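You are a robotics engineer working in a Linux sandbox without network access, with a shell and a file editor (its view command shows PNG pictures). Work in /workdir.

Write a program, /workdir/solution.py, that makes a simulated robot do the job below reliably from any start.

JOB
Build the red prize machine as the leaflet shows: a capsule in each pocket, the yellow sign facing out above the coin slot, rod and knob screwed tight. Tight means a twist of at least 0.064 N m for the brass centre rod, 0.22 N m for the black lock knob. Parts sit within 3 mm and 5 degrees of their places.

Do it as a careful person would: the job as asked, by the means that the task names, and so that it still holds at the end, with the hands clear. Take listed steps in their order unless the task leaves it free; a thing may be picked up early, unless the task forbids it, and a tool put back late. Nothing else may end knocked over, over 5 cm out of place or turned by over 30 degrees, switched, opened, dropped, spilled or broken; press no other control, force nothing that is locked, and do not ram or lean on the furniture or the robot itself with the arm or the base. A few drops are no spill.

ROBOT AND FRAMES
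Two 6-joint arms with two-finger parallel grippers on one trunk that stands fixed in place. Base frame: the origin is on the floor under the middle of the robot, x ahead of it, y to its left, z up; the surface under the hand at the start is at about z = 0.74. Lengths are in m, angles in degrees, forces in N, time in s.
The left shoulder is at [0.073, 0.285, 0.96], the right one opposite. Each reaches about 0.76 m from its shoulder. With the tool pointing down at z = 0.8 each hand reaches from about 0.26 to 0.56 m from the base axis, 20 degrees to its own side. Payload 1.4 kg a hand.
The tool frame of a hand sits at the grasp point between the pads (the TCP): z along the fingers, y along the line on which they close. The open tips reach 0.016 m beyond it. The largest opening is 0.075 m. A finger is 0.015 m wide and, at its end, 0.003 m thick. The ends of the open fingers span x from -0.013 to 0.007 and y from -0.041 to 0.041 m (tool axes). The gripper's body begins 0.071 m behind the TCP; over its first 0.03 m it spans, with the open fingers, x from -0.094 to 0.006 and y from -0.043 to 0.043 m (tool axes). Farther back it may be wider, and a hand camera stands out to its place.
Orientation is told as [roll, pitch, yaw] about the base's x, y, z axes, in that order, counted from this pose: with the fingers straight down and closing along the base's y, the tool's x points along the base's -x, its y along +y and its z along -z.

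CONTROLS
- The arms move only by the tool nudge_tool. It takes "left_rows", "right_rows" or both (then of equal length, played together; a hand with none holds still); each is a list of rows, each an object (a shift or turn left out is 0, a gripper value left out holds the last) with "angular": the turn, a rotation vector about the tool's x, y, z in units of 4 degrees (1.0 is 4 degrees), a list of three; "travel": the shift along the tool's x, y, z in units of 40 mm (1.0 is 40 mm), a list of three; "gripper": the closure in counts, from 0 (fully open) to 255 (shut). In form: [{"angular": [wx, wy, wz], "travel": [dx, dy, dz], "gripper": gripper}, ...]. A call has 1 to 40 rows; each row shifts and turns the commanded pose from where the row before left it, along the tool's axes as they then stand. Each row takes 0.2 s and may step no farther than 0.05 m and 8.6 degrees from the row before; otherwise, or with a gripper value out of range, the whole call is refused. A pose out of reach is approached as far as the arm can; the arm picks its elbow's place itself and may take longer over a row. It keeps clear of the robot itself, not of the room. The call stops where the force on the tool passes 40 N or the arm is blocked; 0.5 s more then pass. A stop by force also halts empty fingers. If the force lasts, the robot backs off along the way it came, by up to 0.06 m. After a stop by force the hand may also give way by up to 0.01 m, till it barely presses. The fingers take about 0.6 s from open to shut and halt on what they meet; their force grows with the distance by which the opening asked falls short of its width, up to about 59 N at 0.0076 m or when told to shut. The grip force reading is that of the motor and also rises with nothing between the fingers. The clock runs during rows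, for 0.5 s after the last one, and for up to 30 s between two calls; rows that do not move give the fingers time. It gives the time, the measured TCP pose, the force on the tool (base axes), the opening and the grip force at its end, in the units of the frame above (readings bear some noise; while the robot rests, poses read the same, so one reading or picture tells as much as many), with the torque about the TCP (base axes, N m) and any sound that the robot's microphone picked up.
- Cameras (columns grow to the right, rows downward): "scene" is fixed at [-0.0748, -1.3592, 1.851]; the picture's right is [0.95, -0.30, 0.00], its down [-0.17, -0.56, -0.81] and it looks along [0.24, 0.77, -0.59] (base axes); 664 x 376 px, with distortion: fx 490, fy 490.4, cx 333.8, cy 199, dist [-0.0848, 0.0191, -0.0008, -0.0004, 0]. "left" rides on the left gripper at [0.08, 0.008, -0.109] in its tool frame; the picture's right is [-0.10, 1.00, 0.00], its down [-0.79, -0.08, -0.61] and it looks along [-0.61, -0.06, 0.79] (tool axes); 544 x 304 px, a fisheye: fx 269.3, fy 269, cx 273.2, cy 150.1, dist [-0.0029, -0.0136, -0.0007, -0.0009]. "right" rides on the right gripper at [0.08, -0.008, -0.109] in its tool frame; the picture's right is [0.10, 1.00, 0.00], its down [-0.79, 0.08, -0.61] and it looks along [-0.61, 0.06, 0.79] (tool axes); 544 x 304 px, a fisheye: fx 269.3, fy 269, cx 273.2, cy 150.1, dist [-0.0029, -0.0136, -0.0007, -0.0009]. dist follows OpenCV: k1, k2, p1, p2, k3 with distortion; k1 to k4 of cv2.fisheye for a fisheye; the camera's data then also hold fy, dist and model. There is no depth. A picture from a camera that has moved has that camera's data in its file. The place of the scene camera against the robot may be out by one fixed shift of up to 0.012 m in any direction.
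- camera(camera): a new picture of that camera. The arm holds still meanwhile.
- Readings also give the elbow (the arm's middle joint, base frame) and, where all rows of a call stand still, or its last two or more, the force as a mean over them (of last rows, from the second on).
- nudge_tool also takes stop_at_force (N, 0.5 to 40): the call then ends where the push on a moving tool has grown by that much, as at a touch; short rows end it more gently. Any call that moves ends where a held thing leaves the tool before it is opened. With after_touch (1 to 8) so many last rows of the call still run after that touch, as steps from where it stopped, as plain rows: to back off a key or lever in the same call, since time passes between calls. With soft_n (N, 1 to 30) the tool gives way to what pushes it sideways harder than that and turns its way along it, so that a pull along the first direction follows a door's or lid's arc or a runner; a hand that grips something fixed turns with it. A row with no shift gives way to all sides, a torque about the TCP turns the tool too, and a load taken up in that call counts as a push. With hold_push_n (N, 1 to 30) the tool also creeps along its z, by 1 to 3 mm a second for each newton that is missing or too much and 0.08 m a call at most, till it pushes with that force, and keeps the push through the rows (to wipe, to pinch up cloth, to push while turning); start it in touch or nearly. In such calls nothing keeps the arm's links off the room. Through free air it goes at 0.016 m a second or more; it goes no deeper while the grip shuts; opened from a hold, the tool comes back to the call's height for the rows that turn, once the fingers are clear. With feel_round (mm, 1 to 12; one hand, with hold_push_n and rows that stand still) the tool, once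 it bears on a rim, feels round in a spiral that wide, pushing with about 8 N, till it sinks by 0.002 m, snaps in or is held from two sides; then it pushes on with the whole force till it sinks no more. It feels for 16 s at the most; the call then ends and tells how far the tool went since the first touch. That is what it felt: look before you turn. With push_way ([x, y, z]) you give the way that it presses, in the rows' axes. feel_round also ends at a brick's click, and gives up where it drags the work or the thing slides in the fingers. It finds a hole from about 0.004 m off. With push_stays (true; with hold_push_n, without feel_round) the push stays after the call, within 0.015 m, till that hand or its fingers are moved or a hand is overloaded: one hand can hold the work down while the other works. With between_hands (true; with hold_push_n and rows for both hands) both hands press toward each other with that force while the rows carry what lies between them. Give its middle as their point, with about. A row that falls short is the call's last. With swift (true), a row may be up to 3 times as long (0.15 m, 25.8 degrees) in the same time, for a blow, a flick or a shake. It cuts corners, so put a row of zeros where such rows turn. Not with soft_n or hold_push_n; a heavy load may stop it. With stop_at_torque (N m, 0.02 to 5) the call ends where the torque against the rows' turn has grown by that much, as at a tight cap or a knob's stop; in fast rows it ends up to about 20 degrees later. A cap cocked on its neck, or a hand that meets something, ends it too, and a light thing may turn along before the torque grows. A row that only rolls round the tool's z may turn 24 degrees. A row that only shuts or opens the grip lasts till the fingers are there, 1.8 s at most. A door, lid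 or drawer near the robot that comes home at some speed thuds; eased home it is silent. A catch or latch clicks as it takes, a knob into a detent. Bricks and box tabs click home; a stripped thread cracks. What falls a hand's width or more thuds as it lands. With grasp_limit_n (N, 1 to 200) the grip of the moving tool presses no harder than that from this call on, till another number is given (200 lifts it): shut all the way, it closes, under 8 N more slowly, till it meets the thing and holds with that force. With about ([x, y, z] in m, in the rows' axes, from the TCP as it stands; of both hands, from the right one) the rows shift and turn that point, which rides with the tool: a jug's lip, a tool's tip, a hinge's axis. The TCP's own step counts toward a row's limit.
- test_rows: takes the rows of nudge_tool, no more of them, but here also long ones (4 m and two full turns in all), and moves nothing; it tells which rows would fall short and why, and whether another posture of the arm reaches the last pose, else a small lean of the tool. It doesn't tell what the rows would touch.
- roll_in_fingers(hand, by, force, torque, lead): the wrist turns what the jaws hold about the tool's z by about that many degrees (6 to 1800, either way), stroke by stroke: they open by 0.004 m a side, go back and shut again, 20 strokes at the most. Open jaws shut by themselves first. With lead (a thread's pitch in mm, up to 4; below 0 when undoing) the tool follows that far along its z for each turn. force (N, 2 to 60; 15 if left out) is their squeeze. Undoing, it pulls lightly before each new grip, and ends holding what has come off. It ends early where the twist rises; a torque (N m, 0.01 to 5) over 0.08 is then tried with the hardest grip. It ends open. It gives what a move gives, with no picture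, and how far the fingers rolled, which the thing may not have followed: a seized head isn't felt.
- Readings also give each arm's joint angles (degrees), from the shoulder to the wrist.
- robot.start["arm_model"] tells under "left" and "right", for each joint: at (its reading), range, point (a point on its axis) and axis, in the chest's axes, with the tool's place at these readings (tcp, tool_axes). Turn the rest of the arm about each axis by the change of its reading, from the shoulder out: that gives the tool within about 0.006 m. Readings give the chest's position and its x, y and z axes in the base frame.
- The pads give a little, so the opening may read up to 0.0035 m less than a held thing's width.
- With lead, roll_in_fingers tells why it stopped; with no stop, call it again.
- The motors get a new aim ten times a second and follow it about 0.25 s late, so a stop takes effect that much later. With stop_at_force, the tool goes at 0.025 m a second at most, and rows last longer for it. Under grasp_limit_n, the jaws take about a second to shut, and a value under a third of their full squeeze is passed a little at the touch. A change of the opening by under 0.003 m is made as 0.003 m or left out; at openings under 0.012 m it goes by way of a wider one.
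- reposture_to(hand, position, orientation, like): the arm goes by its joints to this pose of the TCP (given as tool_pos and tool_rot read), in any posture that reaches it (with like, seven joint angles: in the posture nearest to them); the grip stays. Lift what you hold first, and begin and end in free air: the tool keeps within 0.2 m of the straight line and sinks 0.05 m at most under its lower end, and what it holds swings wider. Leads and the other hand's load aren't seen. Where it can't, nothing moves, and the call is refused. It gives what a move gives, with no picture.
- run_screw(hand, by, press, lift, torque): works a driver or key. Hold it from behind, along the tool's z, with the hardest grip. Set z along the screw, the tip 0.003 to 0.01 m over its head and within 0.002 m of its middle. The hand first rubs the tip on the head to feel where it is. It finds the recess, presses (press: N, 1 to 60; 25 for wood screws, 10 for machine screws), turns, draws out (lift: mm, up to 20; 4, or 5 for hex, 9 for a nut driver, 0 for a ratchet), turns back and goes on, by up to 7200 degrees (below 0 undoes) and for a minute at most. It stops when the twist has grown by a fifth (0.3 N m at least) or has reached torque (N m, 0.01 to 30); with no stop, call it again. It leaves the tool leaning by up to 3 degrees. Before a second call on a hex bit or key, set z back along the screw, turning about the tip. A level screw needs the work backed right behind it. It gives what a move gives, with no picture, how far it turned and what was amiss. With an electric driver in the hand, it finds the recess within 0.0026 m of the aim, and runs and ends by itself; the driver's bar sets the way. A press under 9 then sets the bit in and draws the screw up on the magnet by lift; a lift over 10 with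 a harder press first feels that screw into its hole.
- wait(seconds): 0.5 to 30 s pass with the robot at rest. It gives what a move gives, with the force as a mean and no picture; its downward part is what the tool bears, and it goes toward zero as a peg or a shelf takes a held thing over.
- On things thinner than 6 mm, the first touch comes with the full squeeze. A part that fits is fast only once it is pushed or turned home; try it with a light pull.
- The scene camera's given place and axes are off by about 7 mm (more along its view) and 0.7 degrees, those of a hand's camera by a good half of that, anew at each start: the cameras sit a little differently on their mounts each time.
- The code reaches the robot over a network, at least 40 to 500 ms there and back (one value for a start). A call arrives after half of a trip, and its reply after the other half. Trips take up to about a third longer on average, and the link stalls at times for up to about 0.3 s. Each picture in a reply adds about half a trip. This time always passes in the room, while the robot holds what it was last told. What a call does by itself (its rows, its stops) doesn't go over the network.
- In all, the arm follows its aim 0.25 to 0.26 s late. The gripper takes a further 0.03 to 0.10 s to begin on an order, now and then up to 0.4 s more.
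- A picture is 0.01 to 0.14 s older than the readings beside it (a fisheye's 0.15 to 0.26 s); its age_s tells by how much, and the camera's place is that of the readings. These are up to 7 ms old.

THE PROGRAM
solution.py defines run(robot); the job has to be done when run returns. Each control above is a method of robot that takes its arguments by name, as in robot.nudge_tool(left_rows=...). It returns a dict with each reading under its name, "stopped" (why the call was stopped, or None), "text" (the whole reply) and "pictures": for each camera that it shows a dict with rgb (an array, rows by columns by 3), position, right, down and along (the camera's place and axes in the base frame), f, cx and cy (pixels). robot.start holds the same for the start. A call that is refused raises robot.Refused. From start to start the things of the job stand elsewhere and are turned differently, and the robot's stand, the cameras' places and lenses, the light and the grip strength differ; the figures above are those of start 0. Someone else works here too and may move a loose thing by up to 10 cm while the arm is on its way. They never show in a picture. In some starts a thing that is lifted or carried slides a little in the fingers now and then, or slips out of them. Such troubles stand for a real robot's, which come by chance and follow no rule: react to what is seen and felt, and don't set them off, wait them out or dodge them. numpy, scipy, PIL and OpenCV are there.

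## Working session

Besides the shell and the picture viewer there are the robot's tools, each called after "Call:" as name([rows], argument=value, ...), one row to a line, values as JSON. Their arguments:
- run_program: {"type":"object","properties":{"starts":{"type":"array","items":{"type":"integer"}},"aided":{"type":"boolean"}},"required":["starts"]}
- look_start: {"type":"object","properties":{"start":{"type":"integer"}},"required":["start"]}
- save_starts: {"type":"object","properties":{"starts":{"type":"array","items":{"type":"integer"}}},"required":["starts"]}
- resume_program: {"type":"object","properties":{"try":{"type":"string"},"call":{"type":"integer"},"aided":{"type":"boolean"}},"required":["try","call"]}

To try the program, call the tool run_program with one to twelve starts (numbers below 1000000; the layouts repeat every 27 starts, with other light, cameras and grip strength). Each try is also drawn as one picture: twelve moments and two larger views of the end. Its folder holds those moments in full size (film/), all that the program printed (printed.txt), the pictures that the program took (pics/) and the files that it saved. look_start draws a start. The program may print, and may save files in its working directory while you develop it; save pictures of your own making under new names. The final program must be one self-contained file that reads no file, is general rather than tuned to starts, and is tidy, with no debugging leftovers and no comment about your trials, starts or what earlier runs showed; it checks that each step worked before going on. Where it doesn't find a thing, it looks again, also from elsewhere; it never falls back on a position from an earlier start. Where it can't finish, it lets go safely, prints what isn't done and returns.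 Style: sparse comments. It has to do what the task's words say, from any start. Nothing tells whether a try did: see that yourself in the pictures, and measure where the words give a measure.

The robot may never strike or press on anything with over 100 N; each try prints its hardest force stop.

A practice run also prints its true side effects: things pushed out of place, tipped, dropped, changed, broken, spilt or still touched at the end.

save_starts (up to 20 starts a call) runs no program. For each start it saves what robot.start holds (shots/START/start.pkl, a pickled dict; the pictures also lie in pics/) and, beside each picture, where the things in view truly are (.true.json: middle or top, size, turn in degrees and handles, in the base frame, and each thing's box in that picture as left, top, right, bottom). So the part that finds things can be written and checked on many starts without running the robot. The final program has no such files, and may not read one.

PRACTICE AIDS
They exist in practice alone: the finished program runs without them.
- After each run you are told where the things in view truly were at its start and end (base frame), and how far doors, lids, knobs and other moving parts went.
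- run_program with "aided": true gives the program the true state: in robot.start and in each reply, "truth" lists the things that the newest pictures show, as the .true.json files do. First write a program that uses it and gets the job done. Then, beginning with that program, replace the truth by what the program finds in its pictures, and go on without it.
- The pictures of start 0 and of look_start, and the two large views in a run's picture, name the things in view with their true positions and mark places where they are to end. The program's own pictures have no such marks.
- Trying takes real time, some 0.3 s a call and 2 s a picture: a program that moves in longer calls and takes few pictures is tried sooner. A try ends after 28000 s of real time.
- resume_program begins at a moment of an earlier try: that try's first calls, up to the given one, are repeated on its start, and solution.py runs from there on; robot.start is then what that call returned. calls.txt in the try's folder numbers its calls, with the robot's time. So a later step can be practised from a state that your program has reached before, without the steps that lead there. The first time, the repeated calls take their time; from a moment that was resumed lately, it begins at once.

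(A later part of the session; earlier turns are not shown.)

```bash
cd /workdir && grep -A30 "ck survey" runs/030*/log.txt -h | cut -c1-170
```

```text
[ck survey call 51 t=119 cpu=24]
#53 confirm base 0.89/192 err 0.0 0.0 0.0 tilt 0
#56 confirm base 0.85/143 err 0.0 0.0 0.0 tilt 0
0 [ 0.01  0.01  0.03  0.09 -0.05  0.1 ] 0.022 [-0.1, -0.1, 0.7] ([0.74, 0.842], 0)
2 [ 0.21 -0.1   0.13  0.09 -0.05  0.1 ] 0.022 [0.3, 0.2, -2.0] ([0.74, 0.842], 0)
4 [ 0.1   0.11  0.1  -0.   -0.01  0.2 ] 0.022 [0.1, 0.5, -4.0] ([0.74, 0.842], 0)
6 [ 0.2   0.12  0.23  0.05 -0.14  0.19] 0.022 [0.8, 0.8, -4.2] ([0.74, 0.842], 0)
8 [ 0.51 -0.09  0.37  0.1  -0.27  0.17] 0.022 [-1.2, -0.7, -9.0] ([0.74, 0.842], 0)
10 [ 0.71 -0.09  0.7  -0.04 -0.1   0.18] 0.022 [2.6, 0.7, -6.8] ([0.74, 0.842], 0)
12 [ 0.71 -0.09  0.8   0.19 -0.32  0.18] 0.022 [0.3, 0.5, -12.6] ([0.74, 0.842], 0)
14 [ 0.5   0.11  0.4   0.19 -0.31  0.18] 0.022 [0.0, 0.2, -12.7] ([0.74, 0.842], 0)
16 [ 1.01 -0.28  0.91  0.11 -0.5   0.15] 0.022 [0.9, 0.5, -13.4] ([0.74, 0.842], 0)
18 [ 0.9   0.01  1.34  0.2  -0.53  0.05] 0.022 [1.6, -0.2, -18.5] ([0.74, 0.842], 0)
20 [ 1.2  -0.1   1.44  0.2  -0.53 -0.05] 0.022 [0.8, 0.0, -19.6] ([0.74, 0.842], 0)
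18 [ 1.1  -0.09  1.31  0.11 -0.48 -0.05] 0.022 [-0.2, 0.5, -18.3] ([0.74, 0.842], 0)
15 [ 0.8   0.21  1.    0.15 -0.4   0.06] 0.022 [-0.3, 0.0, -13.0] ([0.74, 0.842], 0)
12 [ 0.8   0.    0.77  0.06 -0.35 -0.04] 0.022 [0.2, -0.6, -11.3] ([0.74, 0.842], 0)
9 [ 0.7   0.01  0.57  0.06 -0.36  0.06] 0.022 [1.0, 1.5, -7.8] ([0.74, 0.842], 0)
6 [ 0.5  -0.3   0.58  0.06 -0.35 -0.04] 0.022 [-0.9, -0.6, -6.9] ([0.74, 0.842], 0)
3 [ 0.09 -0.09  0.28  0.06 -0.35  0.06] 0.022 [-0.5, 0.8, -3.5] ([0.74, 0.842], 0)
0 [ 0.1  -0.29  0.01  0.15 -0.4   0.06] 0.022 [-0.6, 0.1, -0.1] ([0.74, 0.842], 0)
--
[ck survey call 50 t=126 cpu=25]
#52 confirm base 0.83/191 err 0.0 0.0 -0.0 tilt 0
#55 confirm base 0.82/180 err 0.0 0.0 -0.0 tilt 0
0 [-0.1  0.   0.  -0.  -0.  -0. ] 0.0218 [-1.1, 0.3, -0.3] ([0.74, 0.842], 0)
2 [ 0.31 -0.88  0.9   0.05 -0.21 -0.02] 0.0218 [-0.9, -0.1, -2.4] ([0.74, 0.842], 0)
4 [ 0.82 -0.99  1.48 -0.02 -0.2  -0.1 ] 0.0218 [-3.4, -0.6, -4.2] ([0.74, 0.842], 0)
6 [ 1.24 -1.28  2.58  0.04 -0.31 -0.12] 0.0218 [-0.3, 1.2, -4.7] ([0.74, 0.842], 0)
8 [ 1.27 -0.88  3.26  0.02 -0.51 -0.11] 0.0218 [-2.9, -0.3, -9.0] ([0.74, 0.842], 0)
10 [ 1.87 -1.08  4.65  0.02 -0.41 -0.21] 0.0218 [0.4, 0.0, -8.9] ([0.74, 0.842], 0)
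12 [ 1.91 -0.87  6.05  0.12 -0.72 -0.15] 0.0218 [1.6, -0.2, -10.9] ([0.74, 0.842], 0)
14 [ 2.3  -1.17  6.44  0.06 -0.61 -0.23] 0.0218 [-0.1, -0.2, -12.4] ([0.74, 0.842], 0)
16 [ 2.74 -1.85  7.62  0.09 -1.02 -0.24] 0.0218 [0.5, -0.2, -14.0] ([0.74, 0.842], 0)
18 [ 3.06 -1.16  8.91  0.09 -1.02 -0.24] 0.0218 [0.0, 0.4, -16.5] ([0.74, 0.842], 0)
20 [ 3.26 -1.16  8.6   0.09 -1.02 -0.24] 0.0218 [-3.8, -1.2, -19.1] ([0.74, 0.842], 0)
18 [ 3.07 -1.26  8.2   0.02 -1.01 -0.32] 0.0218 [-2.2, -0.3, -13.2] ([0.74, 0.842], 0)
15 [ 2.44 -1.16  6.92  0.04 -0.91 -0.22] 0.0218 [-0.7, -0.2, -13.7] ([0.74, 0.842], 0)
12 [ 1.92 -1.16  5.74  0.1  -0.92 -0.15] 0.0218 [-1.0, -0.9, -10.4] ([0.74, 0.842], 0)
9 [ 1.3  -0.28  4.45  0.01 -0.61 -0.11] 0.0218 [-1.1, -1.0, -8.6] ([0.74, 0.842], 0)
6 [ 1.16 -1.17  3.07  0.13 -0.62 -0.05] 0.0218 [-0.7, 0.8, -6.1] ([0.74, 0.842], 0)
3 [ 0.53 -1.09  0.88 -0.03 -0.3  -0.09] 0.0218 [-4.3, -1.1, -3.6] ([0.74, 0.842], 0)
0 [ 0.11 -0.79  0.2  -0.01 -0.21  0.11] 0.0218 [0.1, 0.2, 0.6] ([0.74, 0.842], 0)
```

```bash
cd /workdir && wc -l src/*.py && cat src/a_head.py src/d_parts.py src/e_room.py
```

```text
   106 src/a_head.py
   140 src/b_kin.py
   393 src/c_vis.py
   112 src/c_wfind.py
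    79 src/d_parts.py
    50 src/d_robot.py
   156 src/e_room.py
   269 src/f_rig.py
   132 src/g_find.py
   417 src/h_work.py
   214 src/i_move.py
   134 src/j_job.py
  2202 total
"""Builds the prize machine: wheel, capsules, rod, posts, panes, lid, knob.

Each arm is calibrated from pictures of the base. Parts are found and followed by fitting
their edges in the hand cameras' pictures, on the table, in the fingers and on the machine.
"""
import itertools
import math
import os
from collections import namedtuple
from contextlib import suppress

os.environ.setdefault("OPENBLAS_NUM_THREADS", "1")

import cv2
import numpy as np
from scipy.sparse import coo_matrix
from scipy.sparse.csgraph import dijkstra
from scipy.spatial.transform import Rotation

DEG = math.pi / 180
TABLE = 0.74
UP = np.array([0.0, 0.0, 1.0])
HANDS = ("left", "right")


class Trouble(Exception):
    """A step did not work."""


# ---------------------------------------------------------------- poses

def frame(rot=None, pos=(0, 0, 0)):
    T = np.eye(4)
    if rot is not None:
        T[:3, :3] = rot
    T[:3, 3] = pos
    return T


def inverse(T):
    return frame(T[:3, :3].T, -T[:3, :3].T @ T[:3, 3])


def apply(T, points):
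    return np.asarray(points) @ T[:3, :3].T + T[:3, 3]


def rotation(vector):
    return cv2.Rodrigues(np.array(vector, float))[0]


def rotvec(rot):
    return Rotation.from_matrix(rot).as_rotvec()


def shift(x=0.0, y=0.0, z=0.0):
    return frame(pos=(x, y, z))


def yawed(angle, pos=(0, 0, 0)):
    return frame(rotation(UP * angle), pos)


def pitched(angle):
    return frame(rotation([0, angle, 0]))


def nudged(T, twist, centre=None):
    """T shifted by twist[:3] and turned by twist[3:] about centre, in base axes."""
    centre = T[:3, 3] if centre is None else centre
    rot = rotation(twist[3:])
    return frame(rot, centre + twist[:3] - rot @ centre) @ T


def twist_between(A, B, centre=None):
    centre = A[:3, 3] if centre is None else centre
    D = B @ inverse(A)
    return np.r_[apply(D, centre) - centre, rotvec(D[:3, :3])]


def heading(T):
    return math.atan2(T[1, 0] - T[0, 1], T[0, 0] + T[1, 1])


def lean(T):
    return math.acos(min(1.0, max(-1.0, T[2, 2])))


def wrap(angle, period=2 * math.pi):
    return (angle + period / 2) % period - period / 2


def unit(v):
    return v / (np.linalg.norm(v, axis=-1, keepdims=True) + 1e-12)


def skew(v):
    return np.array([[0, -v[2], v[1]], [v[2], 0, -v[0]], [-v[1], v[0], 0]])


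def spread(*sigmas):
    """One-sigma twists (columns) from shifts in mm and turns in degrees."""
    return np.diag(np.array(sigmas, float) * np.repeat([0.001, DEG], 3))


DOWN = frame(np.diag([-1.0, 1.0, -1.0]))


# ---------------------------------------------------------------- the kit (origins at the foot, z up)

DECK, DRIVE_TOP, CORNER, POCKET = 0.092, 0.102, 0.057, 0.03
QUARTERS = np.arange(4) * math.pi / 2
CORNERS = [(x, y) for x in (-CORNER, CORNER) for y in (-CORNER, CORNER)]


def grooved(z):
    side = [(-7, -7), (-2.2, -7), (-2.2, -3.7), (2.2, -3.7), (2.2, -7)]
    return outline([tuple(apply(yawed(a), (x / 1000, y / 1000, z))) for a in QUARTERS for x, y in side], 0.002)


def block(name, hx, hy, height):
    return Shape(name, [rectangle(hx, hy, height), rectangle(hx, hy, 0, 0.008)], [Box(hx, hy, 0, height)])


BASE = Shape("base", [rectangle(0.07, 0.07, DECK), rectangle(0.07, 0.07, 0.002, 0.006), uprights(0.07, 0.07, 0, DECK, 0.006),
              rectangle(0.0112, 0.0112, DRIVE_TOP, 0.003), circle(0.004, DRIVE_TOP)]
             + [rectangle(0.0077, 0.0077, DECK, 0.003, x, y) for x, y in CORNERS],
             [Box(0.07, 0.07, 0, DECK), Box(0.011, 0.011, DECK, DRIVE_TOP),
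              Box(0.034, 0.002, 0.002, 0.087, y=-0.072), Box(0.025, 0.011, 0.04, 0.07, y=-0.081)])
WHEEL = Shape("wheel", [circle(0.0491, 0.014), circle(0.0491, 0, 0.006), circle(0.012, 0.0359), circle(0.0065, 0.0359, 0.002)]
              + [circle(0.0148, 0.014, 0.003, POCKET * math.cos(a), POCKET * math.sin(a)) for a in QUARTERS],
              [Cylinder(0.049, 0, 0.014, sides=False), Cylinder(0.012, 0.014, 0.036)], 0.9)
CAPSULE = Shape("capsule", [circle(0.0139, 0.001, 0.002), circle(0.0139, 0.01, 0.002)],
                [Cylinder(0.0139, 0, 0.01), Ball(0.0093, 0.016), Cylinder(0.0137, 0.01, 0.0195, clear=True),
                 Ball(0.0137, 0.0195, clear=True)], 0.1, yellowness)
ROD = Shape("rod", [circle(0.0037, 0, 0.002), circle(0.0057, 0.0077, 0.002), circle(0.0057, 0.12, 0.002), circle(0.0037, 0.133, 0.002)],
            [Cylinder(0.0037, 0, 0.0077), Cylinder(0.00575, 0.0077, 0.12), Cylinder(0.0038, 0.12, 0.133)], 1.1, yellowness)
POST = Shape("post", [grooved(0.124), grooved(0), uprights(0.0068, 0.0068, 0, 0.124), uprights(0.0021, 0.0068, 0, 0.124, 0.008),
                      uprights(0.0068, 0.0021, 0, 0.124, 0.008)], [Box(0.0069, 0.0069, 0, 0.1234)], 0.55)
PANE_EDGES = [rectangle(0.053, 0.0014, z) for z in (0, 0.0063, 0.0939, 0.1)] + [uprights(0.053, 0.0015, 0.006, 0.094, 0.006)]
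PANE_SOLIDS = [Box(0.053, 0.0015, 0, 0.0063), Box(0.053, 0.0015, 0.0939, 0.1), Box(0.052, 0.0015, 0, 0.093, clear=True)]
PANE = Shape("pane", PANE_EDGES, PANE_SOLIDS, 0.45, blueness)
SIGN = Shape("sign pane", PANE_EDGES + [outline([(x, -0.0017, z) for x, z in
                                    ((-0.0425, 0.046), (0.0425, 0.046), (0.0425, 0.087), (-0.0425, 0.087))])],
             PANE_SOLIDS + [Box(0.042, 0.0002, 0.0465, 0.0865, y=-0.0015)], 0.45,
             lambda rgb: np.maximum(blueness(rgb), yellowness(rgb)))
LID = Shape("lid", [rectangle(0.0698, 0.0698, 0.0098), rectangle(0.0698, 0.0698, 0), circle(0.0166, 0.0278), circle(0.0064, 0.028, 0.002)],
            [Box(0.07, 0.07, 0, 0.0098), Cylinder(0.0168, 0.0098, 0.0275)], 3.0)
KNOB = Shape("knob", [circle(0.015, 0, 0.002), circle(0.015, 0.016), circle(0.0132, 0.0185, 0.002)],
             [Cylinder(0.015, 0, 0.016), Cylinder(0.0132, 0.016, 0.0185, sides=False)], 0.3)
POST_RACK = block("post rack", 0.096, 0.03, 0.035)
PANE_RACK = block("pane rack", 0.0663, 0.071, 0.022)
TRAY = block("capsule tray", 0.099, 0.0285, 0.011)

WARM = (WOOD, YELLOW)
SLOTS = {POST_RACK: [(POST, shift(x, 0, 0.005)) for x in (-0.072, -0.036, 0, 0.036)] + [(ROD, shift(0.072, 0, 0.005))],
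         PANE_RACK: [(SIGN, shift(0, -0.054, 0.005))] + [(PANE, shift(0, y, 0.005)) for y in (-0.018, 0.018, 0.054)],
         TRAY: [(CAPSULE, shift(x, 0, 0.004)) for x in (-0.0705, -0.0235, 0.0235, 0.0705)]}


def spots(radius, z, places):
    return np.vstack([circle(radius, z, 0.008, x, y) for x, y in places])


def bars(z, ys):
    return np.vstack([line((-0.055, y, z), (0.055, y, z), 0.018) for y in ys])


CAPSULE_ROW = [(x, 0) for x in (-0.0705, -0.0235, 0.0235, 0.0705)]
PATTERNS = {
    LID: Pattern(90, ((RED,), 1, rectangle(0.064, 0.064, 0.01, 0.016)), ((RED,), -1, rectangle(0.08, 0.08, 0.01, 0.02))),
    WHEEL: Pattern(90, ((WHITE,), 0.6, circle(0.046, 0.014, 0.014)), ((WHITE,), -0.6, circle(0.057, 0.014, 0.018)),
                   ((DARK, BLACK), 0.5, spots(0.009, 0.014, [(POCKET, 0), (0, POCKET), (-POCKET, 0), (0, -POCKET)])),
                   ((DARK, BLACK), -0.5, circle(0.046, 0.014, 0.014))),
    KNOB: Pattern(1, ((BLACK,), 0.5, circle(0.01, 0.014, 0.005)), ((BLACK, DARK), 0.5, circle(0.01, 0.014, 0.005)),
                  ((BLACK, DARK), -1, circle(0.026, 0.014, 0.012))),
    TRAY: Pattern(180, (WARM, 1, spots(0.006, 0.018, CAPSULE_ROW)), (WARM, -0.6, rectangle(0.1, 0.025, 0.018, 0.02)),
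                  (WARM, -0.4, spots(0.002, 0.018, [(-0.047, 0), (0, 0), (0.047, 0)]))),
    POST_RACK: Pattern(360, (WARM, 0.8, rectangle(0.09, 0.024, 0.035, 0.014)), (WARM, -0.8, rectangle(0.107, 0.041, 0.035, 0.018)),
                       ((GOLD,), 0.2, [(0.072, 0, 0.115)]), ((GOLD,), 0.2, [(0.072, 0, 0.07)])),
    PANE_RACK: Pattern(360, ((BLUE,), 0.7, bars(0.102, (-0.054, -0.018, 0.018, 0.054))), ((BLUE,), -0.4, bars(0.102, (-0.036, 0, 0.036))),
                       (WARM, 0.5, rectangle(0.06, 0.065, 0.022, 0.02)), (WARM, -0.5, rectangle(0.077, 0.082, 0.022, 0.022)),
                       ((GOLD,), 0.3, line((-0.045, -0.055, 0.072), (0.045, -0.055, 0.072), 0.018))),
}
PORTABLE = (WHEEL, KNOB, LID)


# ---------------------------------------------------------------- free space

LEAFLET_END = -0.25


class Room:
    """What stands on the table, and ways for the arms between it."""

    def __init__(self, arms):
        self.arms = arms
        self.bodies = []
        self.floor, self.wall, self.bounds = TABLE + 0.145, 0.66, None
        self.rng = np.random.default_rng(1)

    def stake_out(self):
        """The things all stand on the table and before the leaflet, so the space between them is safe."""
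        points = np.vstack([body.skin for body in self.bodies])
        self.floor, self.wall = TABLE, points[points[:, 1] > LEAFLET_END, 0].max() + 0.03
        self.bounds = points[:, :2].min(0) - 0.03, points[:, :2].max(0) + 0.03

    def elbowroom(self, outlines, points, bounded=True):
        """How far points on the table are from these outlines and from the bounds."""
        step, (low, high) = 0.0025, self.bounds
        xs, ys = np.meshgrid(*(np.arange(a, b, step) for a, b in zip(low, high)))
        free = (np.pad(((xs < self.wall - 0.01) | (ys < LEAFLET_END))[1:-1, 1:-1], 1) | (not bounded)).astype(np.uint8)
        for outline in outlines:
            cv2.fillConvexPoly(free, cv2.convexHull(((outline[:, :2] - low) / step).round().astype(np.int32)), 0)
        cells = ((points[..., :2] - low) / step).round().astype(int).clip(0, np.array(free.shape[::-1]) - 1)
        return cv2.distanceTransform(free, cv2.DIST_L2, 5)[cells[..., 1], cells[..., 0]] * step

    def other(self, arm):
        return next(a for a in self.arms if a is not arm)

    def standing(self, but=()):
        held = [arm.held for arm in self.arms]
        return [b for b in self.bodies if b not in held and b not in but]

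    def gaps(self, balls, bodies, far=0.06):
        """For each row of balls, the least distance to the bodies."""
        flat = balls.reshape(-1, 4)
        gaps = np.full(len(flat), far)
        for body in bodies:
            offset = flat[:, :3] - body.middle
            near = np.flatnonzero(np.einsum("ij,ij->i", offset, offset) < (body.shape.size + gaps + flat[:, 3]) ** 2)
            if len(near):
                gaps[near] = np.minimum(gaps[near], body.distance(flat[near, :3]) - flat[near, 3])
        return gaps.reshape(balls.shape[:-1]).min(-1)

    def clearance(self, arm, q, opening=None, but=(), loaded=True, alone=False):
        """The room left round the arm, with what it holds, at each row of joint readings."""
        q = np.atleast_2d(q)
        opening = arm.opening if opening is None else opening
        hand = [finger_points(opening), HAND_BALLS]
        if loaded and arm.held:
            skin = apply(arm.grasp, arm.held.shape.skin)
            hand.append(np.c_[skin, np.zeros(len(skin))])
        balls = np.concatenate([carried(arm.tool(q), np.vstack(hand)), link_balls(arm, q)[:, 3:]], 1)
        room = np.minimum(self.gaps(balls, self.standing(but) + [STAND]), (balls[..., 2] - balls[..., 3]).min(1) - self.floor)
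        wall = self.wall + 0.3 * (balls[..., 2] - TABLE) + 2 * np.maximum(LEAFLET_END - balls[..., 1], 0)
        room = np.minimum(room, (wall - balls[..., 0] - balls[..., 3]).min(1))
        shoulder, elbow = np.moveaxis(arm.chain(q)[1][:, :2, None], 1, 0)
        offsets, bone = balls[:, :-8, :3] - shoulder, unit(elbow - shoulder)
        offsets = offsets - bone * (offsets * bone).sum(-1, keepdims=True).clip(-0.03, UPPER_ARM)
        room = np.minimum(room, (np.linalg.norm(offsets, axis=-1) - balls[:, :-8, 3]).min(1) - 0.05)
        other = self.other(arm)
        if not alone:
            mine, theirs = rough_balls(arm, q, opening), rough_balls(other, other.joints, other.opening)
            if loaded and arm.held:
                mine = np.concatenate([mine, carried(arm.tool(q), hand[2][::4])], 1)
            squares = (mine[..., :3] ** 2).sum(-1)[..., None] + (theirs[:, :3] ** 2).sum(1) - 2 * mine[..., :3] @ theirs[:, :3].T
            apart = np.sqrt(np.maximum(squares, 0)) - mine[..., 3:] - theirs[:, 3]
            room = np.minimum(room, apart.min((1, 2)) - 0.02)
            if other.held:
                room = np.minimum(room, self.gaps(balls, [other.held]))
        return room

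    def between(self, arm, a, b, step=0.012):
        return np.linspace(a, b, 2 + int(self.effort(a, b) / step))

    @staticmethod
    def effort(a, b):
        return np.linalg.norm((b - a) * [0.45, 0.4, 0.35, 0.22, 0.2, 0.1], axis=-1)

    def passable(self, arm, a, b, wanted):
        """Whether the straight way in joint space is free; wanted(q) is the room asked for."""
        way = self.between(arm, a, b)[1:-1]
        for some in (way[2::5], np.delete(way, np.s_[2::5], 0)):
            if len(some) and (self.clearance(arm, some) < wanted(some)).any():
                return False
        return True

    def route(self, arm, goal):
        """Joint readings to pass through on a free way to goal, or None."""
        ends, room = np.array([arm.joints, goal]), 0.028 if arm.held else 0.02
        tight = np.minimum(self.clearance(arm, ends), room) - 0.002

        def wanted(q):
            return np.minimum((tight + 0.25 * self.effort(q[:, None], ends)).min(1), room)

        if self.passable(arm, *ends, wanted):
            return ends
        tools = arm.tool(ends)
        nodes = [arm.solve(shift(z=z) @ T @ shift(z=-back)) for T in tools for z in (0, 0.03, 0.07, 0.12) for back in (0, 0.04)]
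        blend = self.rng.uniform(-0.1, 1.1, (120, 1))
        nodes += list(ends[0] + (ends[1] - ends[0]) * blend + [0, -0.15, -0.15, 0, 0, 0]
                      + self.rng.normal(0, 1, (120, 6)) * [0.25, 0.25, 0.25, 0.3, 0.2, 0.3])
        nodes = np.array(nodes)
        nodes = nodes[arm.margin(nodes) > 3]
        nodes = np.vstack([ends, nodes[self.clearance(arm, nodes) > wanted(nodes)][:70]])
        cost = self.effort(nodes[:, None], nodes[None]) + 0.03
        checked = {(0, 1): False}
        cost[0, 1] = cost[1, 0] = np.inf
        while len(checked) < 250:
            before = dijkstra(cost, indices=0, return_predecessors=True)[1]
            if before[1] < 0:
                return None
            chain = [1]
            while chain[-1]:
                chain.append(before[chain[-1]])
            for a, b in zip(chain, chain[1:]):
                key = (min(a, b), max(a, b))
                if key not in checked:
                    checked[key] = self.passable(arm, nodes[a], nodes[b], wanted)
                if not checked[key]:
                    cost[a, b] = cost[b, a] = np.inf
                    break
            else:
                return nodes[chain[::-1]]
        return None

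    def outlooks(self, arm, target, distance, elevation, stray, count):
        """Joint readings from which the camera has target near the spot above the fingers, and the camera's poses."""
        draw = self.rng.uniform
        rays = about(2, draw(-math.pi, math.pi, count)) @ about(1, math.pi / 2 + draw(*elevation, count) * DEG)
        off = about(1, draw(-stray, stray, count) * DEG) @ about(0, -draw(13 - stray / 3, 18, count) * DEG)
        cameras = np.tile(np.eye(4), (count, 1, 1))
        cameras[:, :3, :3] = rays @ about(2, draw(-math.pi, math.pi, count)) @ off
        cameras[:, :3, 3] = target - rays[..., 2] * draw(*distance, (count, 1))
        q = arm.solve(cameras @ inverse(arm.lens()))
        good = arm.margin(q) > 6
        return q[good], cameras[good]

    def exposed(self, arm, eye, points, but=()):
        """The share of points that neither the things nor the other arm hide from eye."""
        other = self.other(arm)
        balls = rough_balls(other, other.joints, other.opening)
        rays, offsets = points - eye, balls[:, :3] - eye
        along = unit(rays) @ offsets.T
        hidden = (((offsets ** 2).sum(1) - along ** 2 < balls[:, 3] ** 2) & (along > 0)
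                  & (along < np.linalg.norm(rays, axis=1)[:, None])).any(1)
        for body in self.standing(but):
            if np.linalg.norm(body.middle - points.mean(0)) < 0.3:
                hidden |= body.hides(eye, points, -0.0005)
        return 1 - hidden.mean()
```

```bash
cd /workdir && cat src/f_rig.py
```

```text
# ---------------------------------------------------------------- the robot

class Rig:
    """Moves the arms, takes pictures, and learns the arms' errors from every sight of the base."""

    def __init__(self, robot):
        self.robot = robot
        self.left, self.right = self.arms = [Arm(name) for name in HANDS]
        self.room = Room(self.arms)
        self.base = Body(BASE)
        self.belief = np.r_[np.zeros(3), CAL_MEAN, CAL_MEAN]
        self.doubt = np.diag(np.r_[1, 1, 1, CAL_SIGMA, CAL_SIGMA] ** 2)
        self.calibrated = False
        self.read(robot.start)
        for arm in self.arms:
            arm.aim = arm.command = arm.joints
            arm.window = View(robot.start["pictures"][arm.name])
            arm.window.blot([apply(arm.forward(arm.joints), piece) for opening in (0.02, 0.045, 0.075)
                             for piece in finger_pieces(opening)], [], 5)
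            arm.note_mount(inverse(arm.forward(arm.joints)) @ arm.window.pose)

    def read(self, reply):
        for arm in self.arms:
            rot = Rotation.from_euler("xyz", reply[arm.name + "_tool_rot"], degrees=True).as_matrix()
            arm.joints = arm.backward(frame(rot, reply[arm.name + "_tool_pos"]) @ DOWN)
            arm.opening = reply[arm.name + "_gripper_width"]
            if arm.held:
                arm.held.pose = arm.tool() @ arm.grasp

    def play(self, arm, path, opening=None, **options):
        """Aims at each row of joint readings in turn. False if something stopped the arm."""
        commands = np.array([arm.command] + [q + arm.burden(q) for q in path])
        poses, rows = arm.forward(commands), []
        for a, b in zip(poses, poses[1:]):
            step = inverse(a) @ b
            travel, turn = step[:3, 3] / 0.04, rotvec(step[:3, :3]) / (4 * DEG)
            parts = 1 + int(max(np.linalg.norm(travel) / 1.2, np.linalg.norm(turn) / 2.1))
            rows += [{"travel": (rotation(-turn * 4 * DEG * i / parts) @ travel / parts).tolist(),
                      "angular": (turn / parts).tolist()} for i in range(parts)]
        if opening is not None:
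            rows[0]["gripper"] = int(np.clip(round(255 * (1 - opening / 0.075)), 0, 255))
        for first in range(0, len(rows), 40):
            reply = self.robot.nudge_tool(**{arm.name + "_rows": rows[first:first + 40]}, **options)
            self.read(reply)
            if reply["stopped"] or "out of reach" in reply["text"]:
                arm.aim = arm.command = arm.joints
                arm.adrift = True
                return False
        arm.aim, arm.command = np.array(path[-1]), commands[-1]
        return True

    def follow(self, arm, corners, pace=0.04, rest=1, **options):
        """Goes through joint readings on straight legs, easing in and out."""
        path = []
        for a, b in zip(corners, corners[1:]):
            for count in itertools.count(1):
                t = np.linspace(0, 1, count + 1)[:, None]
                leg = a + (b - a) * (0.5 * t + 0.5 * t * t * (3 - 2 * t))
                T = arm.forward(leg)
                turn = np.einsum("nij,nij->n", T[1:, :3, :3], T[:-1, :3, :3]).min()
                if np.linalg.norm(np.diff(T[:, :3, 3], axis=0), axis=1).max() < pace and turn > 1 + 2 * math.cos(pace * 3.4):
                    break
            path += list(leg[1:])
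        return self.play(arm, path + [path[-1]] * rest, **options)

    def travel(self, arm, goal, opening=None):
        """Takes a free way to the joint readings goal. False if there is none."""
        corners = self.room.route(arm, goal)
        if corners is None:
            return False
        corners = np.vstack([arm.aim, corners[1:] + arm.lag])
        if self.follow(arm, corners, 0.03 if arm.held else 0.04, opening=opening):
            return True
        legs = self.room.effort(corners[:-1], arm.joints) + self.room.effort(corners[1:], arm.joints)
        leg = np.argmin(legs - self.room.effort(corners[:-1], corners[1:]))
        self.follow(arm, np.vstack([arm.aim, corners[leg::-1]]), 0.02)
        return False

    def slide(self, arm, start, end, step=0.01, shake=0.0, **options):
        """Moves the tool straight from one pose to another; shaking frees the joints from sticking."""
        twist = twist_between(start, end)
        count = 1 + int(max(np.linalg.norm(twist[:3]), 0.15 * np.linalg.norm(twist[3:])) / step)
        path = arm.solve(np.array([nudged(start, twist * (i + 1) / count) for i in range(count)]))
        if arm.margin(path).min() < 0:
            raise Trouble(f"the {arm.name} arm does not reach")
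        wobble = shake * (-1.0) ** (np.arange(count) // 2)
        return self.play(arm, np.vstack([path + np.outer(wobble, STICKING), path[-1]]) + arm.lag, **options)

    def settle(self, arm, pose, point=None, within=0.0007):
        """Brings the tool to pose with fading wobbles, which leave each joint in the middle of its play.
        After a stop, where the arm comes to rest also tells where its command now lies."""
        goal = arm.solve(pose)
        if arm.margin(goal) < 0:
            raise Trouble(f"the {arm.name} arm does not reach")
        wobble = np.linspace(1.8, 0, 18) * (-1) ** np.arange(18)
        for _ in range(4):
            through = self.play(arm, goal + arm.lag + np.outer(np.r_[0, wobble], STICKING))
            miss = np.linalg.norm(twist_between(arm.tool(), pose, point) * [1, 1, 0.5, 0.05, 0.05, 0.06])
            if arm.adrift and through:
                arm.aim, arm.command, arm.adrift = arm.aim + arm.joints - goal, arm.command + arm.joints - goal, False
            elif miss > within:
                arm.lag = np.clip(arm.lag + 0.7 * (goal - arm.joints), -3 * DEG, 3 * DEG)
            if miss < within:
                return

    def fingers(self, arm, opening, force=None):
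        self.play(arm, [arm.aim] * 2, opening, **({} if force is None else {"grasp_limit_n": force}))

    def view(self, arm):
        view = View(self.robot.camera(camera=arm.name)["pictures"][arm.name])
        if len(arm.mounts) < 12:
            arm.note_mount(inverse(arm.forward(arm.joints)) @ view.pose)
        view.arm, view.joints = arm, arm.backward(view.pose @ inverse(arm.mount))
        view.pose = arm.tool(view.joints) @ arm.lens()
        other = self.room.other(arm)
        view.blot([apply(arm.tool(view.joints), p) for p in finger_pieces(arm.opening)], [], 3 if self.calibrated else 9)
        balls = np.vstack([carried(other.tool(), HAND_BALLS), link_balls(other, other.joints)])
        view.blot([apply(other.tool(), p) for p in finger_pieces(other.opening)], balls, 2 if self.calibrated else 20)
        return view

    def sighting(self, trace):
        """The base's pose before a camera, with the weight that it deserves."""
        view = trace.view
        motion = trace.motion(self.base.middle)
        cov = np.linalg.inv((motion.T * trace.sure) @ motion / Fit.NOISE ** 2 + np.diag([100.0] * 3 + [1.0] * 3))
        play = view.arm.play(view.joints, self.base.middle)
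        return view.arm, view.joints, inverse(view.pose) @ self.base.pose, np.linalg.cholesky(np.linalg.inv(cov + play @ play.T)).T

    def learn(self, sightings, keep=True):
        """Updates the base's place and both arms' errors."""
        def misfit(x, arm, joints, seen, weight):
            base, cal = yawed(x[2], (x[0], x[1], TABLE)), x[spans[arm]]
            return weight @ twist_between(base, arm.tool(joints, cal) @ arm.lens(cal) @ seen, apply(base, BASE.middle))

        spans = {self.left: np.arange(3, 23), self.right: np.arange(23, 43)}
        self.belief[:3] = *self.base.pos[:2], heading(self.base.pose)
        x = np.r_[self.belief[:3], self.left.cal, self.right.cal]
        for _ in range(2 if self.calibrated else 4):
            information = np.linalg.inv(self.doubt)
            slope = information @ (x - self.belief)
            for sighting in sightings:
                error = misfit(x, *sighting)
                rates = np.zeros((6, len(x)))
                for i in np.r_[0:3, spans[sighting[0]]]:
                    rates[:, i] = (misfit(x + 1e-6 * (np.arange(len(x)) == i), *sighting) - error) / 1e-6
                trust = 1 / (1 + error @ error / (12 if self.calibrated else 100))
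                information += trust * rates.T @ rates
                slope += trust * rates.T @ error
            x = x - np.linalg.solve(information, slope)
        for arm, span in spans.items():
            arm.cal = x[span]
        self.base.pose = yawed(x[2], (x[0], x[1], TABLE))
        if keep:
            self.belief, self.doubt = x, np.linalg.inv(information)

    def loosen_base(self, by=0.003):
        self.doubt[:3, :3] += np.diag([by, by, by / 0.1]) ** 2

    def park(self, arm):
        for y in (0.45, 0.36):
            goal = arm.backward(shift(0.27, y * arm.side, 1.03) @ pitched(-15 * DEG) @ DOWN)
            if self.room.effort(arm.joints, goal) < 0.03 or self.travel(arm, goal):
                return

    def look(self, arm, points, distance, elevation, liking=None, but=(), share=0.9, whole=None, count=2500):
        """Takes a picture from where the camera sees points, and all it can of whole. None if it cannot."""
        target, stray = (points.mean(0), 0) if whole is None else (whole.mean(0), 30)
        q, cameras = self.room.outlooks(arm, target, distance, elevation, stray, count)
        merit = -self.room.effort(q, arm.joints) + (liking(q, cameras) if liking else 0)
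        for some in (points, whole) if stray else ():
            local = (some[::1 + len(some) // 60] - cameras[:, None, :3, 3]) @ cameras[:, :3, :3]
            merit += 3 * arm.window.shows(arm.window.pixels(local)).mean(1)
        tries = 0
        for some in np.array_split(np.argsort(-merit), 1 + len(q) // 20):
            for i in some[self.room.clearance(arm, q[some]) > 0.018] if len(some) else ():
                if tries < 5 and self.room.exposed(arm, cameras[i, :3, 3], points, but) >= share:
                    tries += 1
                    if self.travel(arm, q[i]):
                        return self.view(arm)
        return None

    def frame_base(self, view, rough):
        """Moves the view till the base's edges match. Returns their trace, or None."""
        if rough:
            spots = table_grid(0.008).reshape(-1, 3)
            near = red_boxes(view, 0.07, DECK, spots[np.linalg.norm(spots - self.base.pos, axis=1) < 0.09])
            if near:
                turn = wrap(heading(near[0]) - heading(self.base.pose), math.pi / 2)
                view.pose = self.base.pose @ inverse(yawed(heading(self.base.pose) + turn, near[0][:3, 3])) @ view.pose
            orbit = np.vstack([skew(self.base.middle - view.eye), np.eye(3)]) * 2 * DEG
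            Fit([view], [self.base], {view: np.hstack([spread(6, 6, 6, 0.3, 0.3, 0.3), orbit])}, self.room.bodies)
        fit = Fit([view], [self.base], {view: spread(4, 4, 4, 1, 1, 1)}, self.room.bodies)
        share, count = fit.support(self.base)
        return fit.traces[0] if share > 0.7 and count > 80 else None

    def find_base(self):
        spots = table_grid(0.01).reshape(-1, 3)
        for (x, y), arm in itertools.product(((0.45, 0), (0.62, 0), (0.33, 0), (0.5, -0.2), (0.5, 0.2)), self.arms[::-1]):
            self.park(self.room.other(arm))
            view = self.look(arm, np.array([[x, y, TABLE + DECK]]), (0.32, 0.45), (45, 85))
            for pose in red_boxes(view, 0.07, DECK, spots)[:3] if view else ():
                self.base.pose, view.pose = pose, arm.tool(view.joints) @ arm.lens()
                trace = self.frame_base(view, True)
                if trace:
                    self.room.bodies.append(self.base)
                    return self.learn([self.sighting(trace)], keep=False)
        raise Trouble("the base is not to be seen")

    def calibrate(self, count):
        """Looks at the base from many postures of each arm. Returns the views."""
        sightings, views = [], []
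        for arm in self.arms[::-1]:
            self.park(self.room.other(arm))
            used = []

            def unlike(q, cameras):
                if len(used) < 2 and not self.calibrated or not used:
                    return -3 * np.linalg.norm(cameras[:, :3, 3] - self.base.middle, axis=1)
                return np.linalg.norm((q[:, None] - used) * [1, 1, 1, 1, 1.3, 0.5], axis=-1).min(1)

            for _ in range(2 * count):
                deck = apply(self.base.pose, [(x, y, DECK + 0.001) for x, y in CORNERS])
                view = self.look(arm, deck, (0.2, 0.42), (35, 85), unlike, share=0.5)
                trace = view and self.frame_base(view, len(used) < 4 and not self.calibrated)
                if trace:
                    used.append(view.joints)
                    views.append(view)
                    sightings.append(self.sighting(trace))
                    self.learn(sightings, keep=False)
                if len(used) == count:
                    break
            if len(used) < count / 2:
                raise Trouble(f"the {arm.name} hand got no good look at the base")
        self.learn(sightings)
        self.calibrated = True
        for view in views:
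            view.pose = view.arm.tool(view.joints) @ view.arm.lens()
        return views

    def glance(self, x, y):
        """A picture, from high up, of the table round this place."""
        for arm in sorted((arm for arm in self.arms if not arm.held), key=lambda arm: -y * arm.side):
            self.park(self.room.other(arm))
            view = self.look(arm, np.array([[x, y, TABLE]]), (0.3, 0.46), (48, 88), share=0,
                             liking=lambda q, cameras: np.abs(cameras[:, 1, 0]) + self.room.rng.uniform(0, 0.4, len(q)))
            if view:
                return [view]
        return []

    def track(self, views):
        """Follows the base in these pictures. False if they show that it is not where it was."""
        free = {view: view.arm.play(view.joints, view.eye) for view in views}
        before = self.base.pose
        fit = Fit(views, [self.base], {**free, self.base: spread(2, 2, 0, 0, 0, 1)}, self.room.bodies)
        good = [t for t in fit.traces if fit.support(self.base, t.view)[0] > 0.6 and t.sure.sum() > 50]
        if good:
            sightings = [self.sighting(trace) for trace in good]
            if np.abs(twist_between(before, self.base.pose) * [1, 1, 0, 0, 0, 0.1]).max() > 0.0015:
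                self.loosen_base()
            else:
                self.base.pose = before
            self.learn(sightings)
        else:
            fit.undo()
        for view in views:
            view.pose = view.arm.tool(view.joints) @ view.arm.lens()
        return bool(good) or sum(trace.count for trace in fit.traces) < 120 or fit.support(self.base)[0] > 0.5
```

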